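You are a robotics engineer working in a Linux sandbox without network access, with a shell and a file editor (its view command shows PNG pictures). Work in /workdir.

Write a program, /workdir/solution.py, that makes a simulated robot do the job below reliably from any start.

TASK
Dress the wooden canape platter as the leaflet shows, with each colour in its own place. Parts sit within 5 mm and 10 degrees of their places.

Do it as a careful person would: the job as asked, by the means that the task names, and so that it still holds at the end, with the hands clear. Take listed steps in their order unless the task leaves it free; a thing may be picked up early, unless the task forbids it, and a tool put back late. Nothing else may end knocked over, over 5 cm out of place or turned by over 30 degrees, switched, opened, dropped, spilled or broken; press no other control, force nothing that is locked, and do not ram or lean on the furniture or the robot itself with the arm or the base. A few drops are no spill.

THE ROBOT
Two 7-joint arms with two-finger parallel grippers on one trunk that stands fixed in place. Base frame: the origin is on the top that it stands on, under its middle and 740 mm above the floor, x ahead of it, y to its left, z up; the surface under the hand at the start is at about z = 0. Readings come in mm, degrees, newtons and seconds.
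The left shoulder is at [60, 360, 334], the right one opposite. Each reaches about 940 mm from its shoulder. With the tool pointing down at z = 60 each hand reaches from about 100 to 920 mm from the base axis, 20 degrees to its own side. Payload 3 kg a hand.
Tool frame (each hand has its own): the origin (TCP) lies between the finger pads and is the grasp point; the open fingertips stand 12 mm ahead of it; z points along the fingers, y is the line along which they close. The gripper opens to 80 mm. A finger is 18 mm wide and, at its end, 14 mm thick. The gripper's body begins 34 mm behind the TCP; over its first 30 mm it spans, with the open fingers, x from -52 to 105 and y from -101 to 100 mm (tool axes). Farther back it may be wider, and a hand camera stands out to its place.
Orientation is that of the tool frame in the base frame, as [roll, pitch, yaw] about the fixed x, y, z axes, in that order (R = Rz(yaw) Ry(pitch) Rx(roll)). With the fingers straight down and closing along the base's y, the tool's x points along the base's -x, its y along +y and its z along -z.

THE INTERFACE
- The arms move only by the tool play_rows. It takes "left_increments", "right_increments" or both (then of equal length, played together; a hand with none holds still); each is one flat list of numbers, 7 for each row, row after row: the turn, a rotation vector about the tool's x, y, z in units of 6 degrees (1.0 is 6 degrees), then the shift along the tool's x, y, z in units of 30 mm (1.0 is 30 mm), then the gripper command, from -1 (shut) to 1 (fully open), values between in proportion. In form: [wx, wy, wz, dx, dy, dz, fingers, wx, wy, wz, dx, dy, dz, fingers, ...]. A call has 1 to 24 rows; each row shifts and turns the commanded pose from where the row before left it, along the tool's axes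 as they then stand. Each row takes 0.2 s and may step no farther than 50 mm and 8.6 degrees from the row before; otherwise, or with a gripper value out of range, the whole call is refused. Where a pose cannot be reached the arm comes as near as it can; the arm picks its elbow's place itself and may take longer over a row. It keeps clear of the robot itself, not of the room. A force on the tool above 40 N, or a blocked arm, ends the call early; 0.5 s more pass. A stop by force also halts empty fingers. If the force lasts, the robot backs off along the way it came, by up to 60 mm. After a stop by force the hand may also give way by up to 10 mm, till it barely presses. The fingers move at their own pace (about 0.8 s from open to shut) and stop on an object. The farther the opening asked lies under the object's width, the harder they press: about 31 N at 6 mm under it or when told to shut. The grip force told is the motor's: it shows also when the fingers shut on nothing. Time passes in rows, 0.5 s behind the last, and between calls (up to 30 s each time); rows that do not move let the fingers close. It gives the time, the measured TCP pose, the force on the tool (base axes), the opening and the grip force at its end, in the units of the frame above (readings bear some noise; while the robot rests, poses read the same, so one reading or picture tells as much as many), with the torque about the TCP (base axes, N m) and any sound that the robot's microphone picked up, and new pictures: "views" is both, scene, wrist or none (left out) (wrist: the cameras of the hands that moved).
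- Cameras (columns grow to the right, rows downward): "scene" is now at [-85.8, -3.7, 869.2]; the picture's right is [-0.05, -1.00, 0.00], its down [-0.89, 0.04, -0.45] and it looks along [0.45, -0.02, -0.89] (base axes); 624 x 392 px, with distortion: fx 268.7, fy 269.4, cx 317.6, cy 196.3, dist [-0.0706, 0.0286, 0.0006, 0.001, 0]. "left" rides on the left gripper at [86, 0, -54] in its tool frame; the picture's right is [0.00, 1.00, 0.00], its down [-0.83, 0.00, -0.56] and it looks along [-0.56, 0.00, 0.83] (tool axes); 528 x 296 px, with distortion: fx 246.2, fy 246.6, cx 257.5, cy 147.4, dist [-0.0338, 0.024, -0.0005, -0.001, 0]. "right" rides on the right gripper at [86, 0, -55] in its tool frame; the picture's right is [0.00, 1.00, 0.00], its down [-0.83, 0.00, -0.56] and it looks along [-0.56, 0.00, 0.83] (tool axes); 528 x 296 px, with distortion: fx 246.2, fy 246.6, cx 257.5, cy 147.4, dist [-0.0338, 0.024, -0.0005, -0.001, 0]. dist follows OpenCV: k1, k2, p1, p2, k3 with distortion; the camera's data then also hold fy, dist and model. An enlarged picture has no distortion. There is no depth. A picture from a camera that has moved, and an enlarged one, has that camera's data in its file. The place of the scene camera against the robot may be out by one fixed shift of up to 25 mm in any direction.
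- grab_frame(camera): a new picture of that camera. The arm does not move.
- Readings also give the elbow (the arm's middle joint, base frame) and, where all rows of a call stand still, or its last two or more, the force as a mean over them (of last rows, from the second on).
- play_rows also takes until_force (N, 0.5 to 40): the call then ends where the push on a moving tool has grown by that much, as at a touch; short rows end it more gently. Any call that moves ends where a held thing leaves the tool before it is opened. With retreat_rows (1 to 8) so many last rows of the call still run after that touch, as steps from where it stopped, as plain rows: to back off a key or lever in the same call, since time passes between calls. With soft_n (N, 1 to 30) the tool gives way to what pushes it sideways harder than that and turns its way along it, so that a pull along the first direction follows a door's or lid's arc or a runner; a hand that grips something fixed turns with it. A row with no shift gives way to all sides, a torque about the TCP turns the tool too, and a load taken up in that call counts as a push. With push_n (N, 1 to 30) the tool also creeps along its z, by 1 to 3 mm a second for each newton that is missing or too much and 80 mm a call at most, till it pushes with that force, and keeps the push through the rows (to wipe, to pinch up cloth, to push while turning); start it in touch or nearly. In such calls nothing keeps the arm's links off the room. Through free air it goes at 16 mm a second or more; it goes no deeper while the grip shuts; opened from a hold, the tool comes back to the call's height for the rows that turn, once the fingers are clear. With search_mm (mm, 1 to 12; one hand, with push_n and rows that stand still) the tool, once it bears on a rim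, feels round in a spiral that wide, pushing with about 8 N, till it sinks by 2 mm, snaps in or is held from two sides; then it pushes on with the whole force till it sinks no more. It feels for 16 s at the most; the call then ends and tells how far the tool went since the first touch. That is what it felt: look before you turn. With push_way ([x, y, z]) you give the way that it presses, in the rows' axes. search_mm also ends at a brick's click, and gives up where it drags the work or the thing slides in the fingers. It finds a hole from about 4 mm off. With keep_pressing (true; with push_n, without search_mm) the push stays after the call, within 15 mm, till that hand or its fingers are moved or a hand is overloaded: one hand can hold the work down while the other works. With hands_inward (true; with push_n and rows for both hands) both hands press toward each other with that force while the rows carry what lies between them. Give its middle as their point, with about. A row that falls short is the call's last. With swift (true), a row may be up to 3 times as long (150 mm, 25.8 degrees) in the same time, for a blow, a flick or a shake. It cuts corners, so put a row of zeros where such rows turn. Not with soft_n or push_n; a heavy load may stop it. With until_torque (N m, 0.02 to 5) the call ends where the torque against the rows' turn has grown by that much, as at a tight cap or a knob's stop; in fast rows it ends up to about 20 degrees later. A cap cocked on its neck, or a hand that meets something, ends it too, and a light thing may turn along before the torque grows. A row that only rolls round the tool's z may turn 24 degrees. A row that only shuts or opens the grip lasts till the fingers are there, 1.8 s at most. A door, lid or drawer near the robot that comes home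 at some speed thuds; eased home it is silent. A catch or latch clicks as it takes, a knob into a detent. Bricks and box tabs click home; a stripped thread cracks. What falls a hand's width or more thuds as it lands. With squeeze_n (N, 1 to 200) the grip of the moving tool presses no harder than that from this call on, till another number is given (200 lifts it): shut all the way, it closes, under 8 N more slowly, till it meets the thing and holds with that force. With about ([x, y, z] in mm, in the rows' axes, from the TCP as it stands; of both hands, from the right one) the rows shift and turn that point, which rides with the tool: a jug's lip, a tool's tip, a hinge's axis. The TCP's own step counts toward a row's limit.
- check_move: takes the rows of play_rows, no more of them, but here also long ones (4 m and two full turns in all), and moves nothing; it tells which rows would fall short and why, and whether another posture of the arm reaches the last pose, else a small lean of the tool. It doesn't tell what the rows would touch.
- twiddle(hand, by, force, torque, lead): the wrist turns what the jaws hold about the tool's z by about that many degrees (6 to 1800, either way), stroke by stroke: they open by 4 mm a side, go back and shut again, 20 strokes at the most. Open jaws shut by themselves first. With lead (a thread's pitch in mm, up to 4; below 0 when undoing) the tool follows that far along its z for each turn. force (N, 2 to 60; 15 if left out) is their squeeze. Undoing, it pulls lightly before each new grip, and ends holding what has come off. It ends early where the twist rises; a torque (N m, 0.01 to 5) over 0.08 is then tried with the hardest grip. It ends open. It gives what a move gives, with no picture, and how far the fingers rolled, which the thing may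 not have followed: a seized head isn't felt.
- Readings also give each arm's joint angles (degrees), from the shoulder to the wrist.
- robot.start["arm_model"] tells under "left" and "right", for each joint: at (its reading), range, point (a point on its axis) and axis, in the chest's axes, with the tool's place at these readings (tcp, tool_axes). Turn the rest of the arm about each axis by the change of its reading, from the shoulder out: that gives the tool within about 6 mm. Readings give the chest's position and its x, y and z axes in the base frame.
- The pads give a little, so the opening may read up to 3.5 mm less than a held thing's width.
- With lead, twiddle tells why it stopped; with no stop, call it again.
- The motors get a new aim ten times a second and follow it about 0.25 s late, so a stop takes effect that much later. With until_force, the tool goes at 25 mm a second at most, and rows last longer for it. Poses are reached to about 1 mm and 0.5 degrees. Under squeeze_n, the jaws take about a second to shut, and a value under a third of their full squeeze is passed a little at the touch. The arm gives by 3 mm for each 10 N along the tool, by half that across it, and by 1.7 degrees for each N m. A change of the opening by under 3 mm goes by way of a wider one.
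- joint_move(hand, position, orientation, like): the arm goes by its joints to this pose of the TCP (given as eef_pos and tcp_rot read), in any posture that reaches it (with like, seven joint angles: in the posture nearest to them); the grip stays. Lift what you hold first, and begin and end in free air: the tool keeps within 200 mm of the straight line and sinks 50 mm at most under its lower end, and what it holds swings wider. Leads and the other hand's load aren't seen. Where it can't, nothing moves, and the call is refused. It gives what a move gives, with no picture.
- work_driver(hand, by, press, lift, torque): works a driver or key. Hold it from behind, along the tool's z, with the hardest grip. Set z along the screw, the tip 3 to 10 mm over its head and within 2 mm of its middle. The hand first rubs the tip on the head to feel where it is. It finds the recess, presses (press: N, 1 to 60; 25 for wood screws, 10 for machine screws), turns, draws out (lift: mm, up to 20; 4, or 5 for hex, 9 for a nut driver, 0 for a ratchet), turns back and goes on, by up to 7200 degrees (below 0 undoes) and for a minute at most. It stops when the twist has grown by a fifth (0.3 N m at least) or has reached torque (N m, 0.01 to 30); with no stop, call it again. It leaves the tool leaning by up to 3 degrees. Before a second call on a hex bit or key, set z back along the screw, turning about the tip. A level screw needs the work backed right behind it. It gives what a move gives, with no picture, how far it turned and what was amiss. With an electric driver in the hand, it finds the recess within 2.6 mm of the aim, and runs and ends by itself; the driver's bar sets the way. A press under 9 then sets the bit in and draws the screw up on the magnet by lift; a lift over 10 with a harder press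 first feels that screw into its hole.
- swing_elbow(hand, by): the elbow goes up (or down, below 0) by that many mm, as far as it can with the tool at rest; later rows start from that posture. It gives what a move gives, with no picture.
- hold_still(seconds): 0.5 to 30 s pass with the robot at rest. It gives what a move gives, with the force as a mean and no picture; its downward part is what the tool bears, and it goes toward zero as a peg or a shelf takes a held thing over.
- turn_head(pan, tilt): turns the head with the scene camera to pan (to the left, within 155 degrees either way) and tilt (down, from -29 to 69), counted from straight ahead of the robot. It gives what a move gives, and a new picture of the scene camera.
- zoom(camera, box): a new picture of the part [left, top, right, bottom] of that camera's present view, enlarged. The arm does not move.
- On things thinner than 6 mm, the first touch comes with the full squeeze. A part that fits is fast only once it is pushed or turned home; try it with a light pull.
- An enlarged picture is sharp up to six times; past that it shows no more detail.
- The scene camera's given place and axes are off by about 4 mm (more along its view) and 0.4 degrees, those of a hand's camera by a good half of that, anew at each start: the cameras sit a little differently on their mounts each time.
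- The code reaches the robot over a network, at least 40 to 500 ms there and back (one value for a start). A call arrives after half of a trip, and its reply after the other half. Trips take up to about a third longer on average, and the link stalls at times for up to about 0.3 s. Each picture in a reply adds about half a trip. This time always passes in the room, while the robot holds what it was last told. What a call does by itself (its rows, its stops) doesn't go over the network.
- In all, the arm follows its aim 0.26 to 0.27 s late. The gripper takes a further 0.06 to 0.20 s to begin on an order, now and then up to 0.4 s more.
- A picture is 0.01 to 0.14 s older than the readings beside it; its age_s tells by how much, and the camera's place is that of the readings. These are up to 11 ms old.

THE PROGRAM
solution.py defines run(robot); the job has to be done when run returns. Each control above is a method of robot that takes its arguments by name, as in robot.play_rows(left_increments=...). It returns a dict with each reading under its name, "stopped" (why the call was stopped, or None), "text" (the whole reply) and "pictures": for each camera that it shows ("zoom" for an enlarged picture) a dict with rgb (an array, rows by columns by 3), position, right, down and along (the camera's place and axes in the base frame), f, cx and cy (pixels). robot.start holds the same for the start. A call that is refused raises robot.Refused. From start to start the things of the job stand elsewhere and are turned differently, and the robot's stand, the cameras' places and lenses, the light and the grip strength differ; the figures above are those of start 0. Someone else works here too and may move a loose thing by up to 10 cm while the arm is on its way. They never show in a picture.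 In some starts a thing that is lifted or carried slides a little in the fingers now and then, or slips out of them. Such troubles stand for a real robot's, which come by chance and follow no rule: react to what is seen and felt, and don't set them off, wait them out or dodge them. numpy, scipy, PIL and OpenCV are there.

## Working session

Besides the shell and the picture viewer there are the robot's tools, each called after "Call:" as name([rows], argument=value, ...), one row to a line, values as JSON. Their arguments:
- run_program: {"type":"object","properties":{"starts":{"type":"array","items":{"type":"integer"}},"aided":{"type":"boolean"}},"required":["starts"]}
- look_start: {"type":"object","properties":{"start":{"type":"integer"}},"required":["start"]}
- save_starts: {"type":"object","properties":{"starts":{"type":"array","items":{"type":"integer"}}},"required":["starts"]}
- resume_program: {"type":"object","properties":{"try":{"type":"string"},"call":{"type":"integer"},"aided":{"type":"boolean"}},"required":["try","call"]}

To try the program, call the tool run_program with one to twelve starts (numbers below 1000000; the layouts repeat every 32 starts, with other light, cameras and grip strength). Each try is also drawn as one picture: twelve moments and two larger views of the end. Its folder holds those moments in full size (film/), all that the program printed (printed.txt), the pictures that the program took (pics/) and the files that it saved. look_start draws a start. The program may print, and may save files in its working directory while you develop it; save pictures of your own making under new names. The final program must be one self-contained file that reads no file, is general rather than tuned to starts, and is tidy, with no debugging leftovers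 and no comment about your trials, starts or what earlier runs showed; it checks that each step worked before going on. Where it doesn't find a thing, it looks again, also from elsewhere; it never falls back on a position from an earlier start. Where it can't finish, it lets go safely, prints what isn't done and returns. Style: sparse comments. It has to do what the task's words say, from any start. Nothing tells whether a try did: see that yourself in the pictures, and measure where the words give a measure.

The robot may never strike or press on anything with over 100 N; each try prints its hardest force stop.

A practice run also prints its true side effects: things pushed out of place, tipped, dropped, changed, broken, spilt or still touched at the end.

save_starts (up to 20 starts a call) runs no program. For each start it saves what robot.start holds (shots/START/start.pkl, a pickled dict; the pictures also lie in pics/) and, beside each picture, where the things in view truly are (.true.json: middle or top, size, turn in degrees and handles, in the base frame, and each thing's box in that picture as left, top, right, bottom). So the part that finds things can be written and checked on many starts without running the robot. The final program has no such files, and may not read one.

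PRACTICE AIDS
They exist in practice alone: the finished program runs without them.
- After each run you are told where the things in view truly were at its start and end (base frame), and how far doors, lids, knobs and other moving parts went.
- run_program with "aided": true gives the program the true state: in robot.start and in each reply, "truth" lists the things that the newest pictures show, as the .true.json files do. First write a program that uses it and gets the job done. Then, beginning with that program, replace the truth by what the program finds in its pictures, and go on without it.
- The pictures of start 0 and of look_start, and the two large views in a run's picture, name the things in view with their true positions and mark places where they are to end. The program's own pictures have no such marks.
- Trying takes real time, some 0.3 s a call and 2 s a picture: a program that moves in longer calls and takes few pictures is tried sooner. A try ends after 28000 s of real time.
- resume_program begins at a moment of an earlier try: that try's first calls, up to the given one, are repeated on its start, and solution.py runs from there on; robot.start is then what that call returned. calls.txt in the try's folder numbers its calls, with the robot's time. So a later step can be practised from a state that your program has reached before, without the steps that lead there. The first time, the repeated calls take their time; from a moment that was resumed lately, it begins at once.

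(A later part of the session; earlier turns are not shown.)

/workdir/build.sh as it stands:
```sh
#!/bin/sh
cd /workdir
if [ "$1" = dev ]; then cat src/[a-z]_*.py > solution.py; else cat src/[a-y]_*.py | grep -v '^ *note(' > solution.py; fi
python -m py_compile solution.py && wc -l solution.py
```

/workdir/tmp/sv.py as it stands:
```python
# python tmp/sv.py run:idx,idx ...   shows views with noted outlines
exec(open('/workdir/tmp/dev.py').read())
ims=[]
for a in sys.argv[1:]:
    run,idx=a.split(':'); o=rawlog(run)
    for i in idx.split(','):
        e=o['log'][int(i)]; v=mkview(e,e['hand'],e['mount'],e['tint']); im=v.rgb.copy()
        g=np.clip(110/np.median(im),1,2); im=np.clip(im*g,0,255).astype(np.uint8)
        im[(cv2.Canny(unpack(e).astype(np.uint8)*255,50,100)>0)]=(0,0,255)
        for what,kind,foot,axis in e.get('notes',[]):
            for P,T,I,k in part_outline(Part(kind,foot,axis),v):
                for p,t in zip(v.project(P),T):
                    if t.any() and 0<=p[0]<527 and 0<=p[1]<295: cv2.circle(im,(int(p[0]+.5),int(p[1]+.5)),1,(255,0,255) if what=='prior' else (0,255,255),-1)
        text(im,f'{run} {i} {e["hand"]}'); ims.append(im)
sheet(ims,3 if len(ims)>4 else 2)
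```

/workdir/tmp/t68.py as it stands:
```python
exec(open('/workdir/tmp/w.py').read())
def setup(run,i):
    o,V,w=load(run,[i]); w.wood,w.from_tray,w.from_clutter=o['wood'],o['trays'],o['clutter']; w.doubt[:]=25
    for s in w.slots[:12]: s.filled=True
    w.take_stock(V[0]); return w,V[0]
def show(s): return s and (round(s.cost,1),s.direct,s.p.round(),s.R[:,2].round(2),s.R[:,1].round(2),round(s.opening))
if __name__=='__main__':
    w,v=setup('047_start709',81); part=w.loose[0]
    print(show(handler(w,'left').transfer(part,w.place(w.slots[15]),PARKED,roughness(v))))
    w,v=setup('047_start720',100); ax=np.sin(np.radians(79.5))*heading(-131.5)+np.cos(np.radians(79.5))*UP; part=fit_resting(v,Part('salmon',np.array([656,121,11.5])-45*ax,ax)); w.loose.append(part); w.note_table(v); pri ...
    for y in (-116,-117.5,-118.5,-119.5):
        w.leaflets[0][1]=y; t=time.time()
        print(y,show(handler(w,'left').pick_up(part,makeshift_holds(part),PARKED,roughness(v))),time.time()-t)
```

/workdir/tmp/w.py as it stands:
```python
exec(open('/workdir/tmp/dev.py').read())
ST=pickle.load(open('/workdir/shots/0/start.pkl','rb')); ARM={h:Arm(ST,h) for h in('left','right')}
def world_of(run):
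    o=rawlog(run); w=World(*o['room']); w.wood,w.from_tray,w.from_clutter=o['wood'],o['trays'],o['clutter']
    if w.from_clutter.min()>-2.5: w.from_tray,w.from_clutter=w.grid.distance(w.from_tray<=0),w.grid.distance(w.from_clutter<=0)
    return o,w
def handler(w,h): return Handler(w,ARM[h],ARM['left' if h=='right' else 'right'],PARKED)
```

```bash
cd /workdir; sed -n '/v70\]/,$p' runs/047_start722/log.txt | grep -v "leaflet\|placed" | cut -c1-150 | head -48; sed -n '/v79\]/,/v85\]/p' runs/047_start734/log.txt | grep -v "leaflet\|placed" | cut -c1-150;  python tmp/sv.py 047_start722:70,72,75,79 047_start734:80,81
```

```text
[675s v70] rather roll 25.4 None
[675s v70] plan avocado left [534.2 105.3  11.1] (np.float64(25.4), False, array([ 22.,  16., -96.]), 49)
[689s v71] hover avocado left [534.6 105.9  11.6] tilt 79.4 yaw -86.1 score 0.68  
[698s v71] lowered [-0.5  0.6 -1. ] False
[701s v71] shut 17.8
[703s v71] aside [199.2 -47.   19. ]
[716s v71] lowered [ 0.1 -0.7  0.4] False
[729s v72] PRINT the salmon has gone from its place
[743s v73] plan salmon left [684.6 308.5  11.2] (np.float64(17.9), False, array([   4.,   -1., -100.]), 55)
[765s v74] hover salmon left [684.7 309.5  11.3] tilt 79.8 yaw -92.3 score 0.96  
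[774s v74] lowered [-0.8  0.2  0.4] False
[777s v74] shut 29.2
[779s v74] aside [265.4  89.6  16.6]
[794s v74] lowered [-0.6 -0.8  1.7] True
[805s v75] PRINT the avocado has gone from its place
[820s v76] plan avocado left [467.1 349.3  11.4] (np.float64(4.5), True, array([-38., -29., -88.]), 51)
[828s v77] hover avocado left [466.6 349.1  11.4] tilt 78.4 yaw 33.1 score 0.98  
[837s v77] lowered [-0.   0.2  0.7] False
[840s v77] shut 26.5
[848s v78] held avocado left [441.   24.6 132. ] tilt 0.1 yaw -108.8 score 1.00  | shift(tool) [ 0. -0. -0.] prior tilt 0.1 yaw -73.8  open 26.5 s0 1.
[857s v78] lowered [-0.1 -1.1  0.1] False
[878s v80] plan avocado left [520.5 103.8  12. ] (np.float64(20.4), False, array([ 22., -13., -97.]), 29)
[895s v81] hover avocado left [521.2 104.9  11.5] tilt 78.4 yaw -115.3 score 0.88  
[906s v81] lowered [0.3 0.3 0.4] True
[908s v81] shut 12.8
[910s v81] aside [ 198.7 -149.9   23.2]
[923s v81] lowered [ 0.9 -0.2 -0.4] False
[943s v82] plan avocado left [ 183.7 -122.4   11.6] (np.float64(6.0), True, array([ 21., -46., -86.]), 55)
[959s v83] hover avocado left [ 184.  -122.7   11.9] tilt 80.2 yaw 111.5 score 0.98  
[968s v83] lowered [ 0.9 -0.  -0.8] False
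[971s v83] shut 30.0
[978s v84] held avocado left [425.2 -45.5 131.8] tilt 0.4 yaw 38.7 score 0.89  | shift(tool) [-0.   0.5  0. ] prior tilt 0.0 yaw 25.9  open 29.8 s0 0.
[987s v84] lowered [ 0.8 -0.5  1. ] False
[1007s v86] plan salmon right [203.  -35.2  11.6] (np.float64(3.0), True, array([-22., -43., -88.]), 55)
[1012s v87] hover salmon right [203.2 -35.7  11.4] tilt 78.6 yaw 61.4 score 0.98  
[1022s v87] lowered [-0.3 -0.9  0.2] False
[1024s v87] shut 29.5
[1032s v88] held salmon right [ 410.  -116.   131.8] tilt 0.1 yaw 162.7 score 0.89  | shift(tool) [ 0.3 -0.   0.1] prior tilt 0.1 yaw 178.2  open 29.5
[1041s v88] lowered [-0.1  0.3  0. ] False
[1055s v90] plan salmon right [253.9  91.9  12.1] (np.float64(4.1), True, array([-45.,  15., -88.]), 55)
[1062s v91] hover salmon right [253.9  91.3  11.8] tilt 78.5 yaw -13.6 score 0.98  
[1072s v91] lowered [-0.1  0.2  0. ] False
[1075s v91] shut 29.8
[1086s v92] held salmon right [457.2  95.5 132.3] tilt 0.3 yaw -58.7 score 0.93  | shift(tool) [ 0.1 -0.3  0. ] prior tilt 0.1 yaw -48.8  open 29.8 s0
[1095s v92] lowered [ 0.3  0.3 -0.2] True
[1106s v94] platter [ 390.3   -0.3 -102.9] 0.82 0.8134055750691558
[1112s v94] PRINT The platter is dressed.
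[1112s v94] real 1331 cpu 184 MB 165
[926s v79] plan avocado left [650.2 291.2  11.4] (np.float64(12.6), True, array([ 51., -31., -80.]), 49)
[946s v80] hover avocado left [650.5 291.3  11.3] tilt 79.4 yaw -177.7 score 0.98  
[957s v80] lowered [0.2 0.1 1.3] True
[959s v80] shut 28.9
[976s v81] held avocado left [433.7 -35.4 131.4] tilt 0.4 yaw -126.4 score 0.08  | shift(tool) [0.1 0.3 0.4] prior tilt 0.4 yaw -116.8  open 27.0 s0 0
[982s v81] lowered [ 1.3 -0.5 23.8] True
[991s v82] platter [389.9   0.1 -89.9] 0.85 0.14631678433136402
[991s v82] PRINT the avocado does not go into its place
[991s v82] aside [233.7  -8.6  27.2]
[1004s v82] lowered [-0.3  1.6  1. ] True
[1012s v83] platter [390.   -0.2 -89.8] 0.83 0.34161898285285647
[1018s v84] plan avocado left [224.1  -1.4  11.5] (np.float64(3.2), True, array([-47.,   8., -88.]), 55)
[1024s v85] hover avocado left [223.7  -1.1  11.4] tilt 78.3 yaw -15.8 score 0.98  
```

View /workdir/tmp/g.png

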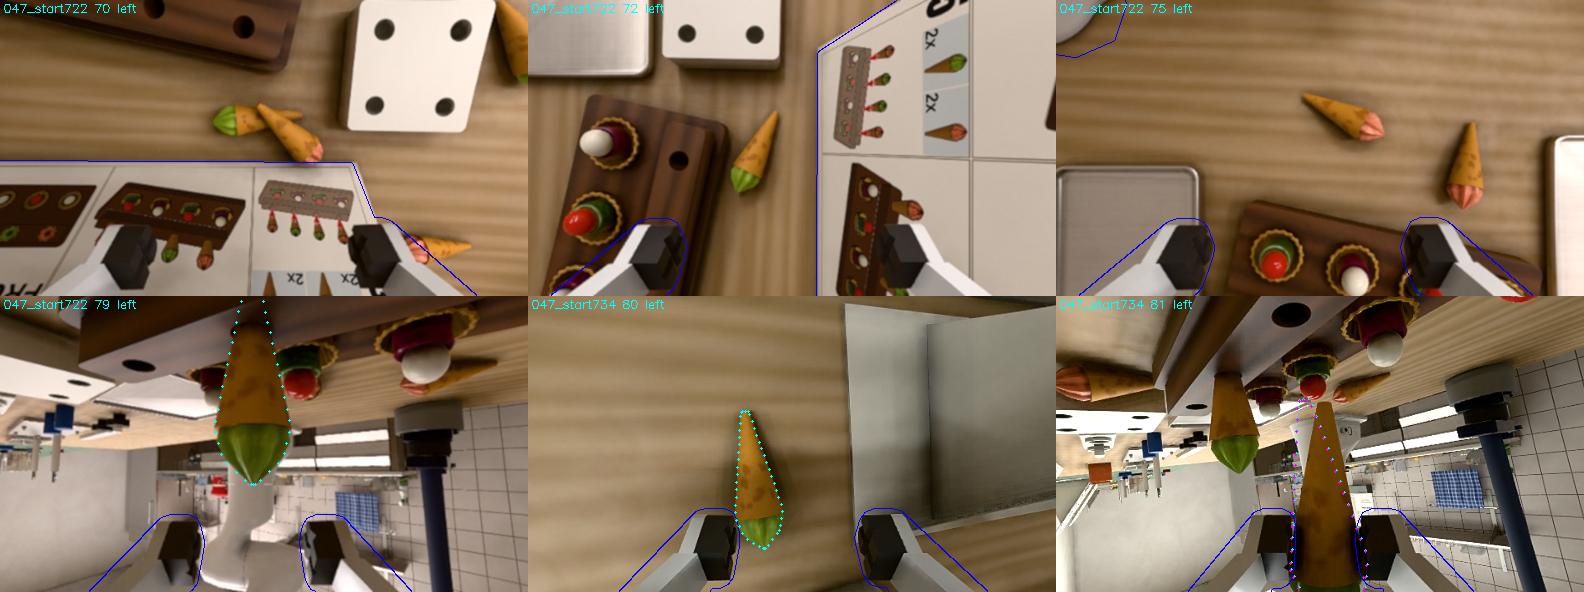

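```bash
cd /workdir; df -h /workdir | tail -1; du -sh runs; ./build.sh dev; python tmp/t68.py | head -3
```

```text
/dev/vda        252G  3.3G   78G   5% /
1.8G	runs
1997 solution.py
(np.float64(9.5), True, array([296., 415.,  24.]), array([-0.38, -0.19, -0.9 ]), array([ 0.87, -0.4 , -0.28]), 46)
787.0 [654.51 120.66  11.69] [-0.65 -0.74  0.19] 0.967741935483871
-116 None 1.153996229171753
```

Call:
run_program(starts=[736,738,739,741,742,744,747,752,754,758,761,764])

```text
start 736: the program ran to its end; ended at 971 s after 463 calls; force stops 0; side effects: none; picture: runs/048_start736/film.png
truly, at the start (base frame, mm): canape platter middle [390.0, 0.0, 24.0], turned -90.0 degrees; tart shell middle [372.0, 266.0, 12.0], turned 42.0 degrees; beetroot cup middle [129.0, -42.0, 11.0], turned 10.0 degrees; mozzarella pearl middle [103.0, -222.0, 11.0], turned -133.0 degrees; salmon cone middle [368.0, 410.0, 11.0], turned 97.0 degrees; tart shell middle [269.0, 2.0, 8.0], turned -27.0 degrees; cucumber cup middle [266.0, -79.0, 11.0], turned -154.0 degrees; avocado cone middle [454.0, 354.0, 11.0], turned 75.0 degrees; tart shell middle [619.0, 315.0, 8.0], turned -90.0 degrees; beetroot cup middle [472.0, -261.0, 15.0], turned 165.0 degrees; mozzarella pearl middle [182.0, -188.0, 11.0], turned 2.0 degrees; avocado cone middle [208.0, 103.0, 11.0], turned -89.0 degrees; tart shell middle [509.0, 138.0, 8.0], turned -20.0 degrees; cucumber cup middle [500.0, -71.0, 11.0], turned -124.0 degrees; cherry tomato middle [215.0, -299.0, 11.0], turned 99.0 degrees; salmon cone middle [514.0, 52.0, 11.0], turned 22.0 degrees
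truly, at the end (base frame, mm): canape platter middle [390.0, 0.0, 24.0], turned -90.0 degrees; tart shell middle [360.0, -37.0, 23.0], turned 21.0 degrees; beetroot cup middle [359.0, 108.0, 30.0], turned 58.0 degrees; mozzarella pearl middle [360.0, 108.0, 47.0], turned 177.0 degrees; salmon cone middle [434.0, -108.0, 67.0], turned -155.0 degrees; tart shell middle [361.0, 109.0, 23.0], turned -9.0 degrees; cucumber cup middle [361.0, 36.0, 30.0], turned -146.0 degrees; cherry tomato middle [358.0, -108.0, 47.0], turned 172.0 degrees; avocado cone middle [434.0, -37.0, 67.0], turned 111.0 degrees; tart shell middle [360.0, -107.0, 23.0], turned -137.0 degrees; beetroot cup middle [361.0, -36.0, 30.0], turned 164.0 degrees; mozzarella pearl middle [360.0, -36.0, 47.0], turned 31.0 degrees; avocado cone middle [434.0, 36.0, 67.0], turned -122.0 degrees; tart shell middle [359.0, 37.0, 23.0], turned -41.0 degrees; cucumber cup middle [358.0, -107.0, 30.0], turned -135.0 degrees; cherry tomato middle [361.0, 37.0, 47.0], turned 68.0 degrees
the mozzarella was not caught
The platter is dressed.

start 738: the program ran to its end; ended at 1122 s after 480 calls; force stops 0; side effects: none; picture: runs/048_start738/film.png
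truly, at the start (base frame, mm): canape platter middle [390.0, -100.0, 24.0], turned -90.0 degrees; tart shell middle [326.0, 145.0, 12.0], turned -34.0 degrees; beetroot cup middle [580.0, -372.0, 11.0], turned 58.0 degrees; mozzarella pearl middle [175.0, -177.0, 11.0], turned 156.0 degrees; salmon cone middle [505.0, 47.0, 11.0], turned 90.0 degrees; tart shell middle [166.0, -70.0, 8.0], turned 113.0 degrees; cucumber cup middle [492.0, -508.0, 11.0], turned -53.0 degrees; cherry tomato middle [509.0, -103.0, 11.0], turned -2.0 degrees; avocado cone middle [365.0, 318.0, 11.0], turned -23.0 degrees; tart shell middle [614.0, 182.0, 8.0], turned 171.0 degrees; beetroot cup middle [258.0, -106.0, 11.0], turned -17.0 degrees; mozzarella pearl middle [300.0, -495.0, 11.0], turned 33.0 degrees; avocado cone middle [505.0, -45.0, 11.0], turned 95.0 degrees; tart shell middle [511.0, 267.0, 8.0], turned 93.0 degrees; cucumber cup middle [529.0, -183.0, 11.0], turned -131.0 degrees; cherry tomato middle [545.0, -234.0, 11.0], turned -95.0 degrees
truly, at the end (base frame, mm): canape platter middle [390.0, -100.0, 24.0], turned -90.0 degrees; tart shell middle [360.0, 8.0, 23.0], turned -44.0 degrees; beetroot cup middle [361.0, -133.0, 30.0], turned 145.0 degrees; mozzarella pearl middle [359.0, 6.0, 47.0], turned 179.0 degrees; salmon cone middle [434.0, 8.0, 67.0], turned 8.0 degrees; tart shell middle [361.0, -63.0, 23.0], turned 112.0 degrees; cucumber cup middle [361.0, -208.0, 30.0], turned -26.0 degrees; cherry tomato middle [360.0, -64.0, 47.0], turned -34.0 degrees; avocado cone middle [434.0, -63.0, 67.0], turned -155.0 degrees; tart shell middle [360.0, -135.0, 23.0], turned 154.0 degrees; beetroot cup middle [359.0, 7.0, 30.0], turned 2.0 degrees; mozzarella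 pearl middle [362.0, -133.0, 47.0], turned 134.0 degrees; avocado cone middle [435.0, -136.0, 67.0], turned -168.0 degrees; tart shell middle [360.0, -207.0, 23.0], turned 22.0 degrees; cucumber cup middle [360.0, -65.0, 30.0], turned -149.0 degrees; cherry tomato middle [360.0, -208.0, 47.0], turned -93.0 degrees
the tart was not caught
the avocado slipped out of the fingers
the salmon does not go into its place
The platter is dressed.

start 739: the program ran to its end; ended at 1007 s after 481 calls; force stops 0; side effects: none; picture: runs/048_start739/film.png
truly, at the start (base frame, mm): canape platter middle [390.0, 50.0, 24.0], turned -90.0 degrees; tart shell middle [414.0, 452.0, 8.0], turned -90.0 degrees; beetroot cup middle [165.0, 11.0, 11.0], turned 123.0 degrees; mozzarella pearl middle [212.0, -67.0, 11.0], turned 106.0 degrees; salmon cone middle [612.0, 326.0, 11.0], turned 10.0 degrees; tart shell middle [121.0, 118.0, 8.0], turned 1.0 degrees; cucumber cup middle [454.0, -364.0, 11.0], turned 100.0 degrees; cherry tomato middle [222.0, -337.0, 11.0], turned 7.0 degrees; avocado cone middle [277.0, 158.0, 11.0], turned -116.0 degrees; tart shell middle [357.0, 363.0, 12.0], turned 124.0 degrees; beetroot cup middle [285.0, 58.0, 11.0], turned 103.0 degrees; mozzarella pearl middle [385.0, -363.0, 11.0], turned -76.0 degrees; avocado cone middle [507.0, 414.0, 11.0], turned 56.0 degrees; tart shell middle [212.0, 81.0, 8.0], turned 79.0 degrees; cucumber cup middle [280.0, -90.0, 11.0], turned 23.0 degrees; cherry tomato middle [228.0, 20.0, 11.0], turned 36.0 degrees
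truly, at the end (base frame, mm): canape platter middle [390.0, 50.0, 24.0], turned -90.0 degrees; tart shell middle [361.0, -57.0, 23.0], turned -177.0 degrees; beetroot cup middle [359.0, 14.0, 30.0], turned 153.0 degrees; mozzarella pearl middle [361.0, 158.0, 47.0], turned 135.0 degrees; salmon cone middle [434.0, 158.0, 67.0], turned -152.0 degrees; tart shell middle [359.0, 87.0, 23.0], turned -43.0 degrees; cucumber cup middle [361.0, -57.0, 30.0], turned -3.0 degrees; cherry tomato middle [360.0, -58.0, 47.0], turned 16.0 degrees; avocado cone middle [434.0, 86.0, 67.0], turned -138.0 degrees; tart shell middle [360.0, 14.0, 23.0], turned 125.0 degrees; beetroot cup middle [360.0, 158.0, 30.0], turned 99.0 degrees; mozzarella pearl middle [360.0, 14.0, 47.0], turned -68.0 degrees; avocado cone middle [434.0, 14.0, 67.0], turned -145.0 degrees; tart shell middle [359.0, 159.0, 23.0], turned 119.0 degrees; cucumber cup middle [361.0, 85.0, 30.0], turned 48.0 degrees; cherry tomato middle [361.0, 85.0, 47.0], turned 55.0 degrees
The platter is dressed.

start 741: the program ran to its end; ended at 871 s after 443 calls; force stops 0; side effects: none; picture: runs/048_start741/film.png
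truly, at the start (base frame, mm): canape platter middle [390.0, 0.0, 24.0], turned -90.0 degrees; tart shell middle [420.0, 404.0, 8.0], turned -97.0 degrees; beetroot cup middle [476.0, -292.0, 15.0], turned 133.0 degrees; mozzarella pearl middle [501.0, -21.0, 11.0], turned 80.0 degrees; salmon cone middle [506.0, 352.0, 11.0], turned -177.0 degrees; tart shell middle [153.0, 143.0, 8.0], turned -110.0 degrees; cucumber cup middle [194.0, -265.0, 11.0], turned 165.0 degrees; cherry tomato middle [172.0, -16.0, 11.0], turned -32.0 degrees; avocado cone middle [623.0, 268.0, 11.0], turned 147.0 degrees; tart shell middle [118.0, 252.0, 8.0], turned -96.0 degrees; beetroot cup middle [379.0, -420.0, 11.0], turned 134.0 degrees; mozzarella pearl middle [528.0, -66.0, 11.0], turned -18.0 degrees; avocado cone middle [537.0, 150.0, 11.0], turned -61.0 degrees; tart shell middle [271.0, 12.0, 8.0], turned 153.0 degrees; cucumber cup middle [525.0, 49.0, 11.0], turned 59.0 degrees; cherry tomato middle [249.0, -134.0, 11.0], turned 10.0 degrees
truly, at the end (base frame, mm): canape platter middle [390.0, 0.0, 24.0], turned -90.0 degrees; tart shell middle [360.0, -107.0, 23.0], turned 145.0 degrees; beetroot cup middle [361.0, 109.0, 30.0], turned 132.0 degrees; mozzarella pearl middle [362.0, 108.0, 47.0], turned 75.0 degrees; salmon cone middle [434.0, 108.0, 67.0], turned -26.0 degrees; tart shell middle [360.0, 36.0, 23.0], turned -147.0 degrees; cucumber cup middle [360.0, -108.0, 30.0], turned 145.0 degrees; cherry tomato middle [361.0, 36.0, 47.0], turned 20.0 degrees; avocado cone middle [434.0, -36.0, 67.0], turned -111.0 degrees; tart shell middle [359.0, -35.0, 23.0], turned 13.0 degrees; beetroot cup middle [361.0, -35.0, 30.0], turned 26.0 degrees; mozzarella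 pearl middle [361.0, -36.0, 47.0], turned -53.0 degrees; avocado cone middle [434.0, 36.0, 67.0], turned -144.0 degrees; tart shell middle [360.0, 108.0, 23.0], turned 168.0 degrees; cucumber cup middle [360.0, 36.0, 30.0], turned 50.0 degrees; cherry tomato middle [360.0, -107.0, 47.0], turned 0.0 degrees
The platter is dressed.

start 742: the program ran to its end; ended at 1138 s after 482 calls; force stops 0; side effects: none; picture: runs/048_start742/film.png
truly, at the start (base frame, mm): canape platter middle [354.0, -350.0, 24.0], turned -92.0 degrees; tart shell middle [321.0, -97.0, 12.0], turned 68.0 degrees; beetroot cup middle [464.0, -357.0, 11.0], turned 20.0 degrees; salmon cone middle [665.0, -56.0, 11.0], turned -127.0 degrees; tart shell middle [227.0, -72.0, 12.0], turned 86.0 degrees; cherry tomato middle [479.0, -420.0, 11.0], turned 176.0 degrees; avocado cone middle [176.0, 101.0, 11.0], turned 23.0 degrees; tart shell middle [373.0, 42.0, 8.0], turned 4.0 degrees; beetroot cup middle [464.0, -280.0, 11.0], turned 174.0 degrees; mozzarella pearl middle [630.0, -599.0, 11.0], turned -106.0 degrees; avocado cone middle [493.0, 23.0, 11.0], turned 15.0 degrees; tart shell middle [184.0, -231.0, 8.0], turned -158.0 degrees; cucumber cup middle [309.0, -751.0, 11.0], turned 93.0 degrees; cherry tomato middle [513.0, -635.0, 11.0], turned 56.0 degrees; salmon cone middle [21.0, -166.0, 11.0], turned 12.0 degrees; garnish tray middle [340.0, -608.0, 6.0], turned -90.0 degrees
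truly, at the end (base frame, mm): canape platter middle [354.0, -350.0, 24.0], turned -92.0 degrees; tart shell middle [328.0, -242.0, 23.0], turned 78.0 degrees; beetroot cup middle [323.0, -386.0, 30.0], turned 39.0 degrees; mozzarella pearl middle [324.0, -386.0, 47.0], turned -56.0 degrees; salmon cone middle [400.0, -244.0, 67.0], turned -115.0 degrees; tart shell middle [323.0, -385.0, 23.0], turned 59.0 degrees; cucumber cup middle [325.0, -314.0, 30.0], turned 170.0 degrees; cherry tomato middle [325.0, -314.0, 47.0], turned 177.0 degrees; avocado cone middle [397.0, -388.0, 67.0], turned -133.0 degrees; tart shell middle [321.0, -458.0, 23.0], turned -85.0 degrees; beetroot cup middle [326.0, -241.0, 30.0], turned -159.0 degrees; mozzarella pearl middle [326.0, -242.0, 47.0], turned 24.0 degrees; avocado cone middle [399.0, -316.0, 67.0], turned -158.0 degrees; tart shell middle [326.0, -313.0, 23.0], turned -138.0 degrees; cucumber cup middle [321.0, -457.0, 30.0], turned 94.0 degrees; cherry tomato middle [321.0, -458.0, 47.0], turned 37.0 degrees
the tart is no longer where it was
The platter is dressed.

start 744: the program ran to its end; ended at 925 s after 446 calls; force stops 0; side effects: none; picture: runs/048_start744/film.png
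truly, at the start (base frame, mm): canape platter middle [370.0, -106.0, 24.0], turned -179.0 degrees; tart shell middle [151.0, 174.0, 8.0], turned -49.0 degrees; beetroot cup middle [383.0, -484.0, 11.0], turned 81.0 degrees; mozzarella pearl middle [366.0, -230.0, 11.0], turned -31.0 degrees; salmon cone middle [580.0, 236.0, 11.0], turned -112.0 degrees; tart shell middle [138.0, 81.0, 8.0], turned 144.0 degrees; cucumber cup middle [117.0, -233.0, 11.0], turned -125.0 degrees; cherry tomato middle [420.0, -390.0, 15.0], turned 90.0 degrees; avocado cone middle [421.0, 304.0, 11.0], turned -50.0 degrees; tart shell middle [289.0, 144.0, 12.0], turned 111.0 degrees; beetroot cup middle [565.0, -449.0, 11.0], turned -37.0 degrees; mozzarella pearl middle [435.0, -501.0, 11.0], turned -29.0 degrees; avocado cone middle [277.0, 44.0, 15.0], turned -31.0 degrees; tart shell middle [616.0, 121.0, 8.0], turned 2.0 degrees; cucumber cup middle [235.0, -477.0, 11.0], turned -88.0 degrees; cherry tomato middle [519.0, -209.0, 11.0], turned -110.0 degrees
truly, at the end (base frame, mm): canape platter middle [370.0, -106.0, 24.0], turned -179.0 degrees; tart shell middle [260.0, -78.0, 23.0], turned -12.0 degrees; beetroot cup middle [333.0, -77.0, 30.0], turned 151.0 degrees; mozzarella pearl middle [477.0, -74.0, 47.0], turned -19.0 degrees; salmon cone middle [262.0, -152.0, 67.0], turned 74.0 degrees; tart shell middle [333.0, -76.0, 23.0], turned -157.0 degrees; cucumber cup middle [406.0, -75.0, 30.0], turned -137.0 degrees; cherry tomato middle [261.0, -77.0, 47.0], turned 170.0 degrees; avocado cone middle [335.0, -150.0, 67.0], turned 43.0 degrees; tart shell middle [406.0, -75.0, 23.0], turned 110.0 degrees; beetroot cup middle [476.0, -74.0, 30.0], turned 15.0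 degrees; mozzarella pearl middle [334.0, -76.0, 47.0], turned 10.0 degrees; avocado cone middle [406.0, -148.0, 67.0], turned -168.0 degrees; tart shell middle [477.0, -73.0, 23.0], turned -14.0 degrees; cucumber cup middle [261.0, -78.0, 30.0], turned -7.0 degrees; cherry tomato middle [405.0, -75.0, 47.0], turned -80.0 degrees
the cucumber has gone from its place
The platter is dressed.

start 747: the program ran to its end; ended at 806 s after 422 calls; force stops 0; side effects: none; picture: runs/048_start747/film.png
truly, at the start (base frame, mm): canape platter middle [381.0, 10.0, 24.0], turned -87.0 degrees; tart shell middle [255.0, 326.0, 12.0], turned 113.0 degrees; beetroot cup middle [510.0, -113.0, 11.0], turned -95.0 degrees; mozzarella pearl middle [180.0, -254.0, 11.0], turned -35.0 degrees; salmon cone middle [471.0, 359.0, 11.0], turned -91.0 degrees; tart shell middle [351.0, 336.0, 12.0], turned -12.0 degrees; cucumber cup middle [216.0, 11.0, 11.0], turned 169.0 degrees; cherry tomato middle [190.0, -131.0, 11.0], turned 96.0 degrees; avocado cone middle [493.0, -15.0, 11.0], turned 129.0 degrees; tart shell middle [637.0, 273.0, 8.0], turned 138.0 degrees; beetroot cup middle [159.0, -55.0, 11.0], turned 96.0 degrees; mozzarella pearl middle [273.0, 20.0, 11.0], turned 103.0 degrees; avocado cone middle [359.0, 408.0, 11.0], turned 57.0 degrees; tart shell middle [235.0, 110.0, 8.0], turned 133.0 degrees; cucumber cup middle [359.0, -313.0, 15.0], turned 173.0 degrees; cherry tomato middle [509.0, -65.0, 11.0], turned -55.0 degrees
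truly, at the end (base frame, mm): canape platter middle [381.0, 10.0, 24.0], turned -87.0 degrees; tart shell middle [352.0, -26.0, 23.0], turned -123.0 degrees; beetroot cup middle [353.0, -28.0, 30.0], turned -131.0 degrees; mozzarella pearl middle [353.0, -28.0, 47.0], turned -76.0 degrees; salmon cone middle [418.0, 121.0, 67.0], turned -39.0 degrees; tart shell middle [349.0, 44.0, 23.0], turned -60.0 degrees; cucumber cup middle [349.0, 44.0, 30.0], turned -172.0 degrees; cherry tomato middle [356.0, -99.0, 47.0], turned 106.0 degrees; avocado cone middle [423.0, 49.0, 67.0], turned -136.0 degrees; tart shell middle [356.0, -100.0, 23.0], turned 58.0 degrees; beetroot cup middle [345.0, 117.0, 30.0], turned 147.0 degrees; mozzarella pearl middle [345.0, 116.0, 47.0], turned 104.0 degrees; avocado cone middle [426.0, -23.0, 67.0], turned -100.0 degrees; tart shell middle [346.0, 116.0, 23.0], turned 131.0 degrees; cucumber cup middle [356.0, -99.0, 30.0], turned 153.0 degrees; cherry tomato middle [348.0, 45.0, 47.0], turned -53.0 degrees
The platter is dressed.

start 752: the program ran to its end; ended at 1123 s after 499 calls; force stops 0; side effects: none; picture: runs/048_start752/film.png
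truly, at the start (base frame, mm): canape platter middle [390.0, -100.0, 24.0], turned -90.0 degrees; tart shell middle [105.0, -3.0, 8.0], turned -117.0 degrees; beetroot cup middle [338.0, -386.0, 15.0], turned 112.0 degrees; mozzarella pearl middle [268.0, -101.0, 11.0], turned -37.0 degrees; salmon cone middle [656.0, 120.0, 11.0], turned 173.0 degrees; tart shell middle [420.0, 298.0, 8.0], turned 174.0 degrees; cucumber cup middle [512.0, -67.0, 11.0], turned -66.0 degrees; cherry tomato middle [283.0, -194.0, 11.0], turned 33.0 degrees; avocado cone middle [553.0, 248.0, 11.0], turned 92.0 degrees; tart shell middle [285.0, 232.0, 12.0], turned 23.0 degrees; beetroot cup middle [399.0, -462.0, 11.0], turned 115.0 degrees; mozzarella pearl middle [516.0, -129.0, 11.0], turned -151.0 degrees; avocado cone middle [438.0, 221.0, 16.0], turned 114.0 degrees; tart shell middle [244.0, -34.0, 8.0], turned -75.0 degrees; cucumber cup middle [189.0, -211.0, 11.0], turned -22.0 degrees; cherry tomato middle [505.0, -220.0, 11.0], turned 176.0 degrees
truly, at the end (base frame, mm): canape platter middle [390.0, -100.0, 24.0], turned -90.0 degrees; tart shell middle [361.0, -135.0, 23.0], turned -26.0 degrees; beetroot cup middle [361.0, 9.0, 30.0], turned 171.0 degrees; mozzarella pearl middle [361.0, 8.0, 47.0], turned -19.0 degrees; salmon cone middle [434.0, -208.0, 67.0], turned 119.0 degrees; tart shell middle [361.0, -208.0, 23.0], turned 156.0 degrees; cucumber cup middle [360.0, -64.0, 30.0], turned -54.0 degrees; cherry tomato middle [361.0, -63.0, 47.0], turned 179.0 degrees; avocado cone middle [434.0, -136.0, 67.0], turned -120.0 degrees; tart shell middle [361.0, 7.0, 23.0], turned -24.0 degrees; beetroot cup middle [359.0, -136.0, 30.0], turned -166.0 degrees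; mozzarella pearl middle [360.0, -136.0, 47.0], turned 170.0 degrees; avocado cone middle [434.0, -64.0, 67.0], turned -140.0 degrees; tart shell middle [360.0, -63.0, 23.0], turned -76.0 degrees; cucumber cup middle [361.0, -209.0, 30.0], turned 4.0 degrees; cherry tomato middle [361.0, -208.0, 47.0], turned 166.0 degrees
the tart is no longer where it was
the tomato slipped out of the fingers
The platter is dressed.

start 754: the program ran to its end; ended at 1107 s after 500 calls; force stops 0; side effects: none; picture: runs/048_start754/film.png
truly, at the start (base frame, mm): canape platter middle [390.0, 0.0, 24.0], turned -103.0 degrees; tart shell middle [583.0, 354.0, 8.0], turned 174.0 degrees; beetroot cup middle [117.0, -160.0, 11.0], turned 80.0 degrees; mozzarella pearl middle [531.0, -373.0, 11.0], turned 62.0 degrees; salmon cone middle [685.0, 309.0, 11.0], turned -5.0 degrees; tart shell middle [82.0, 201.0, 8.0], turned -129.0 degrees; cucumber cup middle [257.0, -132.0, 11.0], turned 5.0 degrees; cherry tomato middle [97.0, -220.0, 11.0], turned -73.0 degrees; avocado cone middle [534.0, 105.0, 11.0], turned 0.0 degrees; tart shell middle [330.0, 341.0, 12.0], turned -44.0 degrees; beetroot cup middle [390.0, -237.0, 15.0], turned -94.0 degrees; mozzarella pearl middle [165.0, 56.0, 11.0], turned 135.0 degrees; avocado cone middle [467.0, 349.0, 11.0], turned 126.0 degrees; tart shell middle [188.0, 132.0, 8.0], turned 94.0 degrees; cucumber cup middle [349.0, -379.0, 11.0], turned -6.0 degrees; cherry tomato middle [480.0, -290.0, 15.0], turned 90.0 degrees
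truly, at the end (base frame, mm): canape platter middle [390.0, 0.0, 24.0], turned -103.0 degrees; tart shell middle [338.0, -100.0, 23.0], turned 64.0 degrees; beetroot cup middle [352.0, -29.0, 30.0], turned 58.0 degrees; mozzarella pearl middle [353.0, -29.0, 47.0], turned 136.0 degrees; salmon cone middle [457.0, 96.0, 67.0], turned -108.0 degrees; tart shell middle [353.0, -29.0, 23.0], turned -30.0 degrees; cucumber cup middle [369.0, 40.0, 30.0], turned 24.0 degrees; cherry tomato middle [338.0, -99.0, 47.0], turned -81.0 degrees; avocado cone middle [425.0, -46.0, 67.0], turned -74.0 degrees; tart shell middle [368.0, 40.0, 23.0], turned -95.0 degrees; beetroot cup middle [384.0, 110.0, 30.0], turned -109.0 degrees; mozzarella pearl middle [384.0, 111.0, 47.0], turned 157.0 degrees; avocado cone middle [441.0, 24.0, 67.0], turned -112.0 degrees; tart shell middle [383.0, 111.0, 23.0], turned 58.0 degrees; cucumber cup middle [338.0, -100.0, 30.0], turned 27.0 degrees; cherry tomato middle [368.0, 41.0, 47.0], turned 83.0 degrees
the salmon has gone from its place
the avocado has gone from its place
The platter is dressed.

start 758: the program ran to its end; ended at 1025 s after 458 calls; force stops 0; side effects: none; picture: runs/048_start758/film.png
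truly, at the start (base frame, mm): canape platter middle [390.0, -200.0, 24.0], turned -90.0 degrees; tart shell middle [190.0, -186.0, 8.0], turned 25.0 degrees; beetroot cup middle [611.0, -463.0, 11.0], turned -29.0 degrees; salmon cone middle [601.0, 164.0, 11.0], turned 140.0 degrees; tart shell middle [96.0, 45.0, 8.0], turned 69.0 degrees; cucumber cup middle [244.0, -293.0, 11.0], turned 151.0 degrees; cherry tomato middle [541.0, -306.0, 11.0], turned -160.0 degrees; avocado cone middle [636.0, 79.0, 11.0], turned -56.0 degrees; tart shell middle [270.0, -107.0, 8.0], turned 12.0 degrees; beetroot cup middle [501.0, -235.0, 11.0], turned -70.0 degrees; mozzarella pearl middle [688.0, -459.0, 11.0], turned -141.0 degrees; avocado cone middle [511.0, 156.0, 11.0], turned -99.0 degrees; tart shell middle [269.0, -221.0, 8.0], turned -8.0 degrees; cucumber cup middle [536.0, -170.0, 11.0], turned -165.0 degrees; cherry tomato middle [488.0, -602.0, 11.0], turned 80.0 degrees; salmon cone middle [498.0, -58.0, 11.0], turned 18.0 degrees
truly, at the end (base frame, mm): canape platter middle [390.0, -200.0, 24.0], turned -90.0 degrees; tart shell middle [361.0, -236.0, 23.0], turned 0.0 degrees; beetroot cup middle [361.0, -235.0, 30.0], turned 52.0 degrees; mozzarella pearl middle [361.0, -235.0, 47.0], turned 146.0 degrees; salmon cone middle [434.0, -308.0, 67.0], turned -137.0 degrees; tart shell middle [361.0, -308.0, 23.0], turned 119.0 degrees; cucumber cup middle [360.0, -164.0, 30.0], turned 152.0 degrees; cherry tomato middle [359.0, -164.0, 47.0], turned -146.0 degrees; avocado cone middle [434.0, -164.0, 67.0], turned 179.0 degrees; tart shell middle [359.0, -93.0, 23.0], turned 10.0 degrees; beetroot cup middle [360.0, -92.0, 30.0], turned -73.0 degrees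; mozzarella pearl middle [359.0, -92.0, 47.0], turned -21.0 degrees; avocado cone middle [434.0, -235.0, 67.0], turned -126.0 degrees; tart shell middle [359.0, -163.0, 23.0], turned -2.0 degrees; cucumber cup middle [361.0, -309.0, 30.0], turned -167.0 degrees; cherry tomato middle [360.0, -308.0, 47.0], turned 108.0 degrees
the mozzarella has gone from its place
The platter is dressed.

start 761: the program ran to its end; ended at 918 s after 444 calls; force stops 0; side effects: none; picture: runs/048_start761/film.png
truly, at the start (base frame, mm): canape platter middle [412.0, 12.0, 24.0], turned -93.0 degrees; tart shell middle [255.0, 340.0, 12.0], turned -110.0 degrees; beetroot cup middle [289.0, -358.0, 11.0], turned -106.0 degrees; mozzarella pearl middle [231.0, 46.0, 11.0], turned 142.0 degrees; salmon cone middle [113.0, 180.0, 11.0], turned -83.0 degrees; tart shell middle [268.0, 119.0, 8.0], turned -162.0 degrees; cucumber cup middle [213.0, -59.0, 11.0], turned -146.0 degrees; cherry tomato middle [209.0, -267.0, 11.0], turned -71.0 degrees; avocado cone middle [673.0, 279.0, 11.0], turned -129.0 degrees; tart shell middle [379.0, 389.0, 8.0], turned -10.0 degrees; beetroot cup middle [528.0, -122.0, 11.0], turned 109.0 degrees; mozzarella pearl middle [286.0, -127.0, 11.0], turned 1.0 degrees; avocado cone middle [454.0, 349.0, 11.0], turned 167.0 degrees; tart shell middle [581.0, 390.0, 8.0], turned 141.0 degrees; cucumber cup middle [453.0, -284.0, 15.0], turned 18.0 degrees; cherry tomato middle [632.0, -308.0, 11.0], turned -120.0 degrees
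truly, at the end (base frame, mm): canape platter middle [412.0, 12.0, 24.0], turned -93.0 degrees; tart shell middle [383.0, 49.0, 23.0], turned 130.0 degrees; beetroot cup middle [380.0, -23.0, 30.0], turned -104.0 degrees; mozzarella pearl middle [387.0, 121.0, 47.0], turned 163.0 degrees; salmon cone middle [460.0, 117.0, 67.0], turned 72.0 degrees; tart shell middle [387.0, 122.0, 23.0], turned -142.0 degrees; cucumber cup middle [383.0, 49.0, 30.0], turned -115.0 degrees; cherry tomato middle [383.0, 50.0, 47.0], turned -21.0 degrees; avocado cone middle [454.0, -27.0, 67.0], turned -130.0 degrees; tart shell middle [379.0, -23.0, 23.0], turned -113.0 degrees; beetroot cup middle [386.0, 121.0, 30.0], turned 134.0 degrees; mozzarella pearl middle [381.0, -23.0, 47.0], turned 14.0 degrees; avocado cone middle [457.0, 45.0, 67.0], turned -111.0 degrees; tart shell middle [378.0, -95.0, 23.0], turned 46.0 degrees; cucumber cup middle [377.0, -93.0, 30.0], turned 0.0 degrees; cherry tomato middle [377.0, -94.0, 47.0], turned -82.0 degrees
the salmon slipped out of the fingers
The platter is dressed.

start 764: the program ran to its end; ended at 951 s after 474 calls; force stops 0; side effects: none; picture: runs/048_start764/film.png
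truly, at the start (base frame, mm): canape platter middle [273.0, -105.0, 24.0], turned 58.0 degrees; tart shell middle [349.0, 149.0, 12.0], turned -4.0 degrees; beetroot cup middle [562.0, -454.0, 11.0], turned 22.0 degrees; mozzarella pearl middle [100.0, -219.0, 11.0], turned 41.0 degrees; salmon cone middle [484.0, -28.0, 11.0], turned -57.0 degrees; tart shell middle [170.0, 190.0, 8.0], turned -89.0 degrees; cucumber cup middle [447.0, -494.0, 11.0], turned -51.0 degrees; cherry tomato middle [420.0, -390.0, 15.0], turned 90.0 degrees; avocado cone middle [604.0, 189.0, 11.0], turned 94.0 degrees; tart shell middle [483.0, 258.0, 8.0], turned -56.0 degrees; beetroot cup middle [448.0, -334.0, 15.0], turned 133.0 degrees; mozzarella pearl middle [352.0, -479.0, 11.0], turned 33.0 degrees; avocado cone middle [491.0, -156.0, 11.0], turned 92.0 degrees; tart shell middle [453.0, 45.0, 8.0], turned 92.0 degrees; cucumber cup middle [575.0, -379.0, 11.0], turned -92.0 degrees; cherry tomato middle [523.0, -240.0, 11.0], turned 130.0 degrees
truly, at the end (base frame, mm): canape platter middle [273.0, -105.0, 24.0], turned 58.0 degrees; tart shell middle [280.0, -150.0, 23.0], turned -100.0 degrees; beetroot cup middle [317.0, -90.0, 30.0], turned 80.0 degrees; mozzarella pearl middle [241.0, -214.0, 47.0], turned 42.0 degrees; salmon cone middle [179.0, -172.0, 67.0], turned -64.0 degrees; tart shell middle [317.0, -89.0, 23.0], turned -84.0 degrees; cucumber cup middle [355.0, -30.0, 30.0], turned 21.0 degrees; cherry tomato middle [355.0, -31.0, 47.0], turned 147.0 degrees; avocado cone middle [255.0, -51.0, 67.0], turned 33.0 degrees; tart shell middle [355.0, -30.0, 23.0], turned 100.0 degrees; beetroot cup middle [242.0, -213.0, 30.0], turned -147.0 degrees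; mozzarella pearl middle [318.0, -89.0, 47.0], turned 126.0 degrees; avocado cone middle [217.0, -112.0, 67.0], turned 15.0 degrees; tart shell middle [242.0, -213.0, 23.0], turned 85.0 degrees; cucumber cup middle [280.0, -151.0, 30.0], turned -7.0 degrees; cherry tomato middle [279.0, -150.0, 47.0], turned 135.0 degrees
the tart was not caught
The platter is dressed.
```

```bash
cd /workdir && cat build.sh && wc -l src/*.py && ls && ls runs 2>/dev/null | tail -5
```

```text
#!/bin/sh
cd /workdir
if [ "$1" = dev ]; then cat src/[a-z]_*.py > solution.py; else cat src/[a-y]_*.py | grep -v '^ *note(' > solution.py; fi
python -m py_compile solution.py && wc -l solution.py
    68 src/a_head.py
   132 src/b_things.py
    92 src/c_arm.py
   190 src/d_view.py
   170 src/e_find.py
   134 src/f_parts.py
   158 src/g_world.py
   130 src/h_plan.py
   245 src/h_q_grasp.py
   134 src/i_hand.py
   128 src/j_job.py
   340 src/k_work.py
    76 src/z_dev.py
  1997 total
__pycache__
build.sh
pics
runs
shots
solution.py
src
start0
tmp
048_start752
048_start754
048_start758
048_start761
048_start764
```

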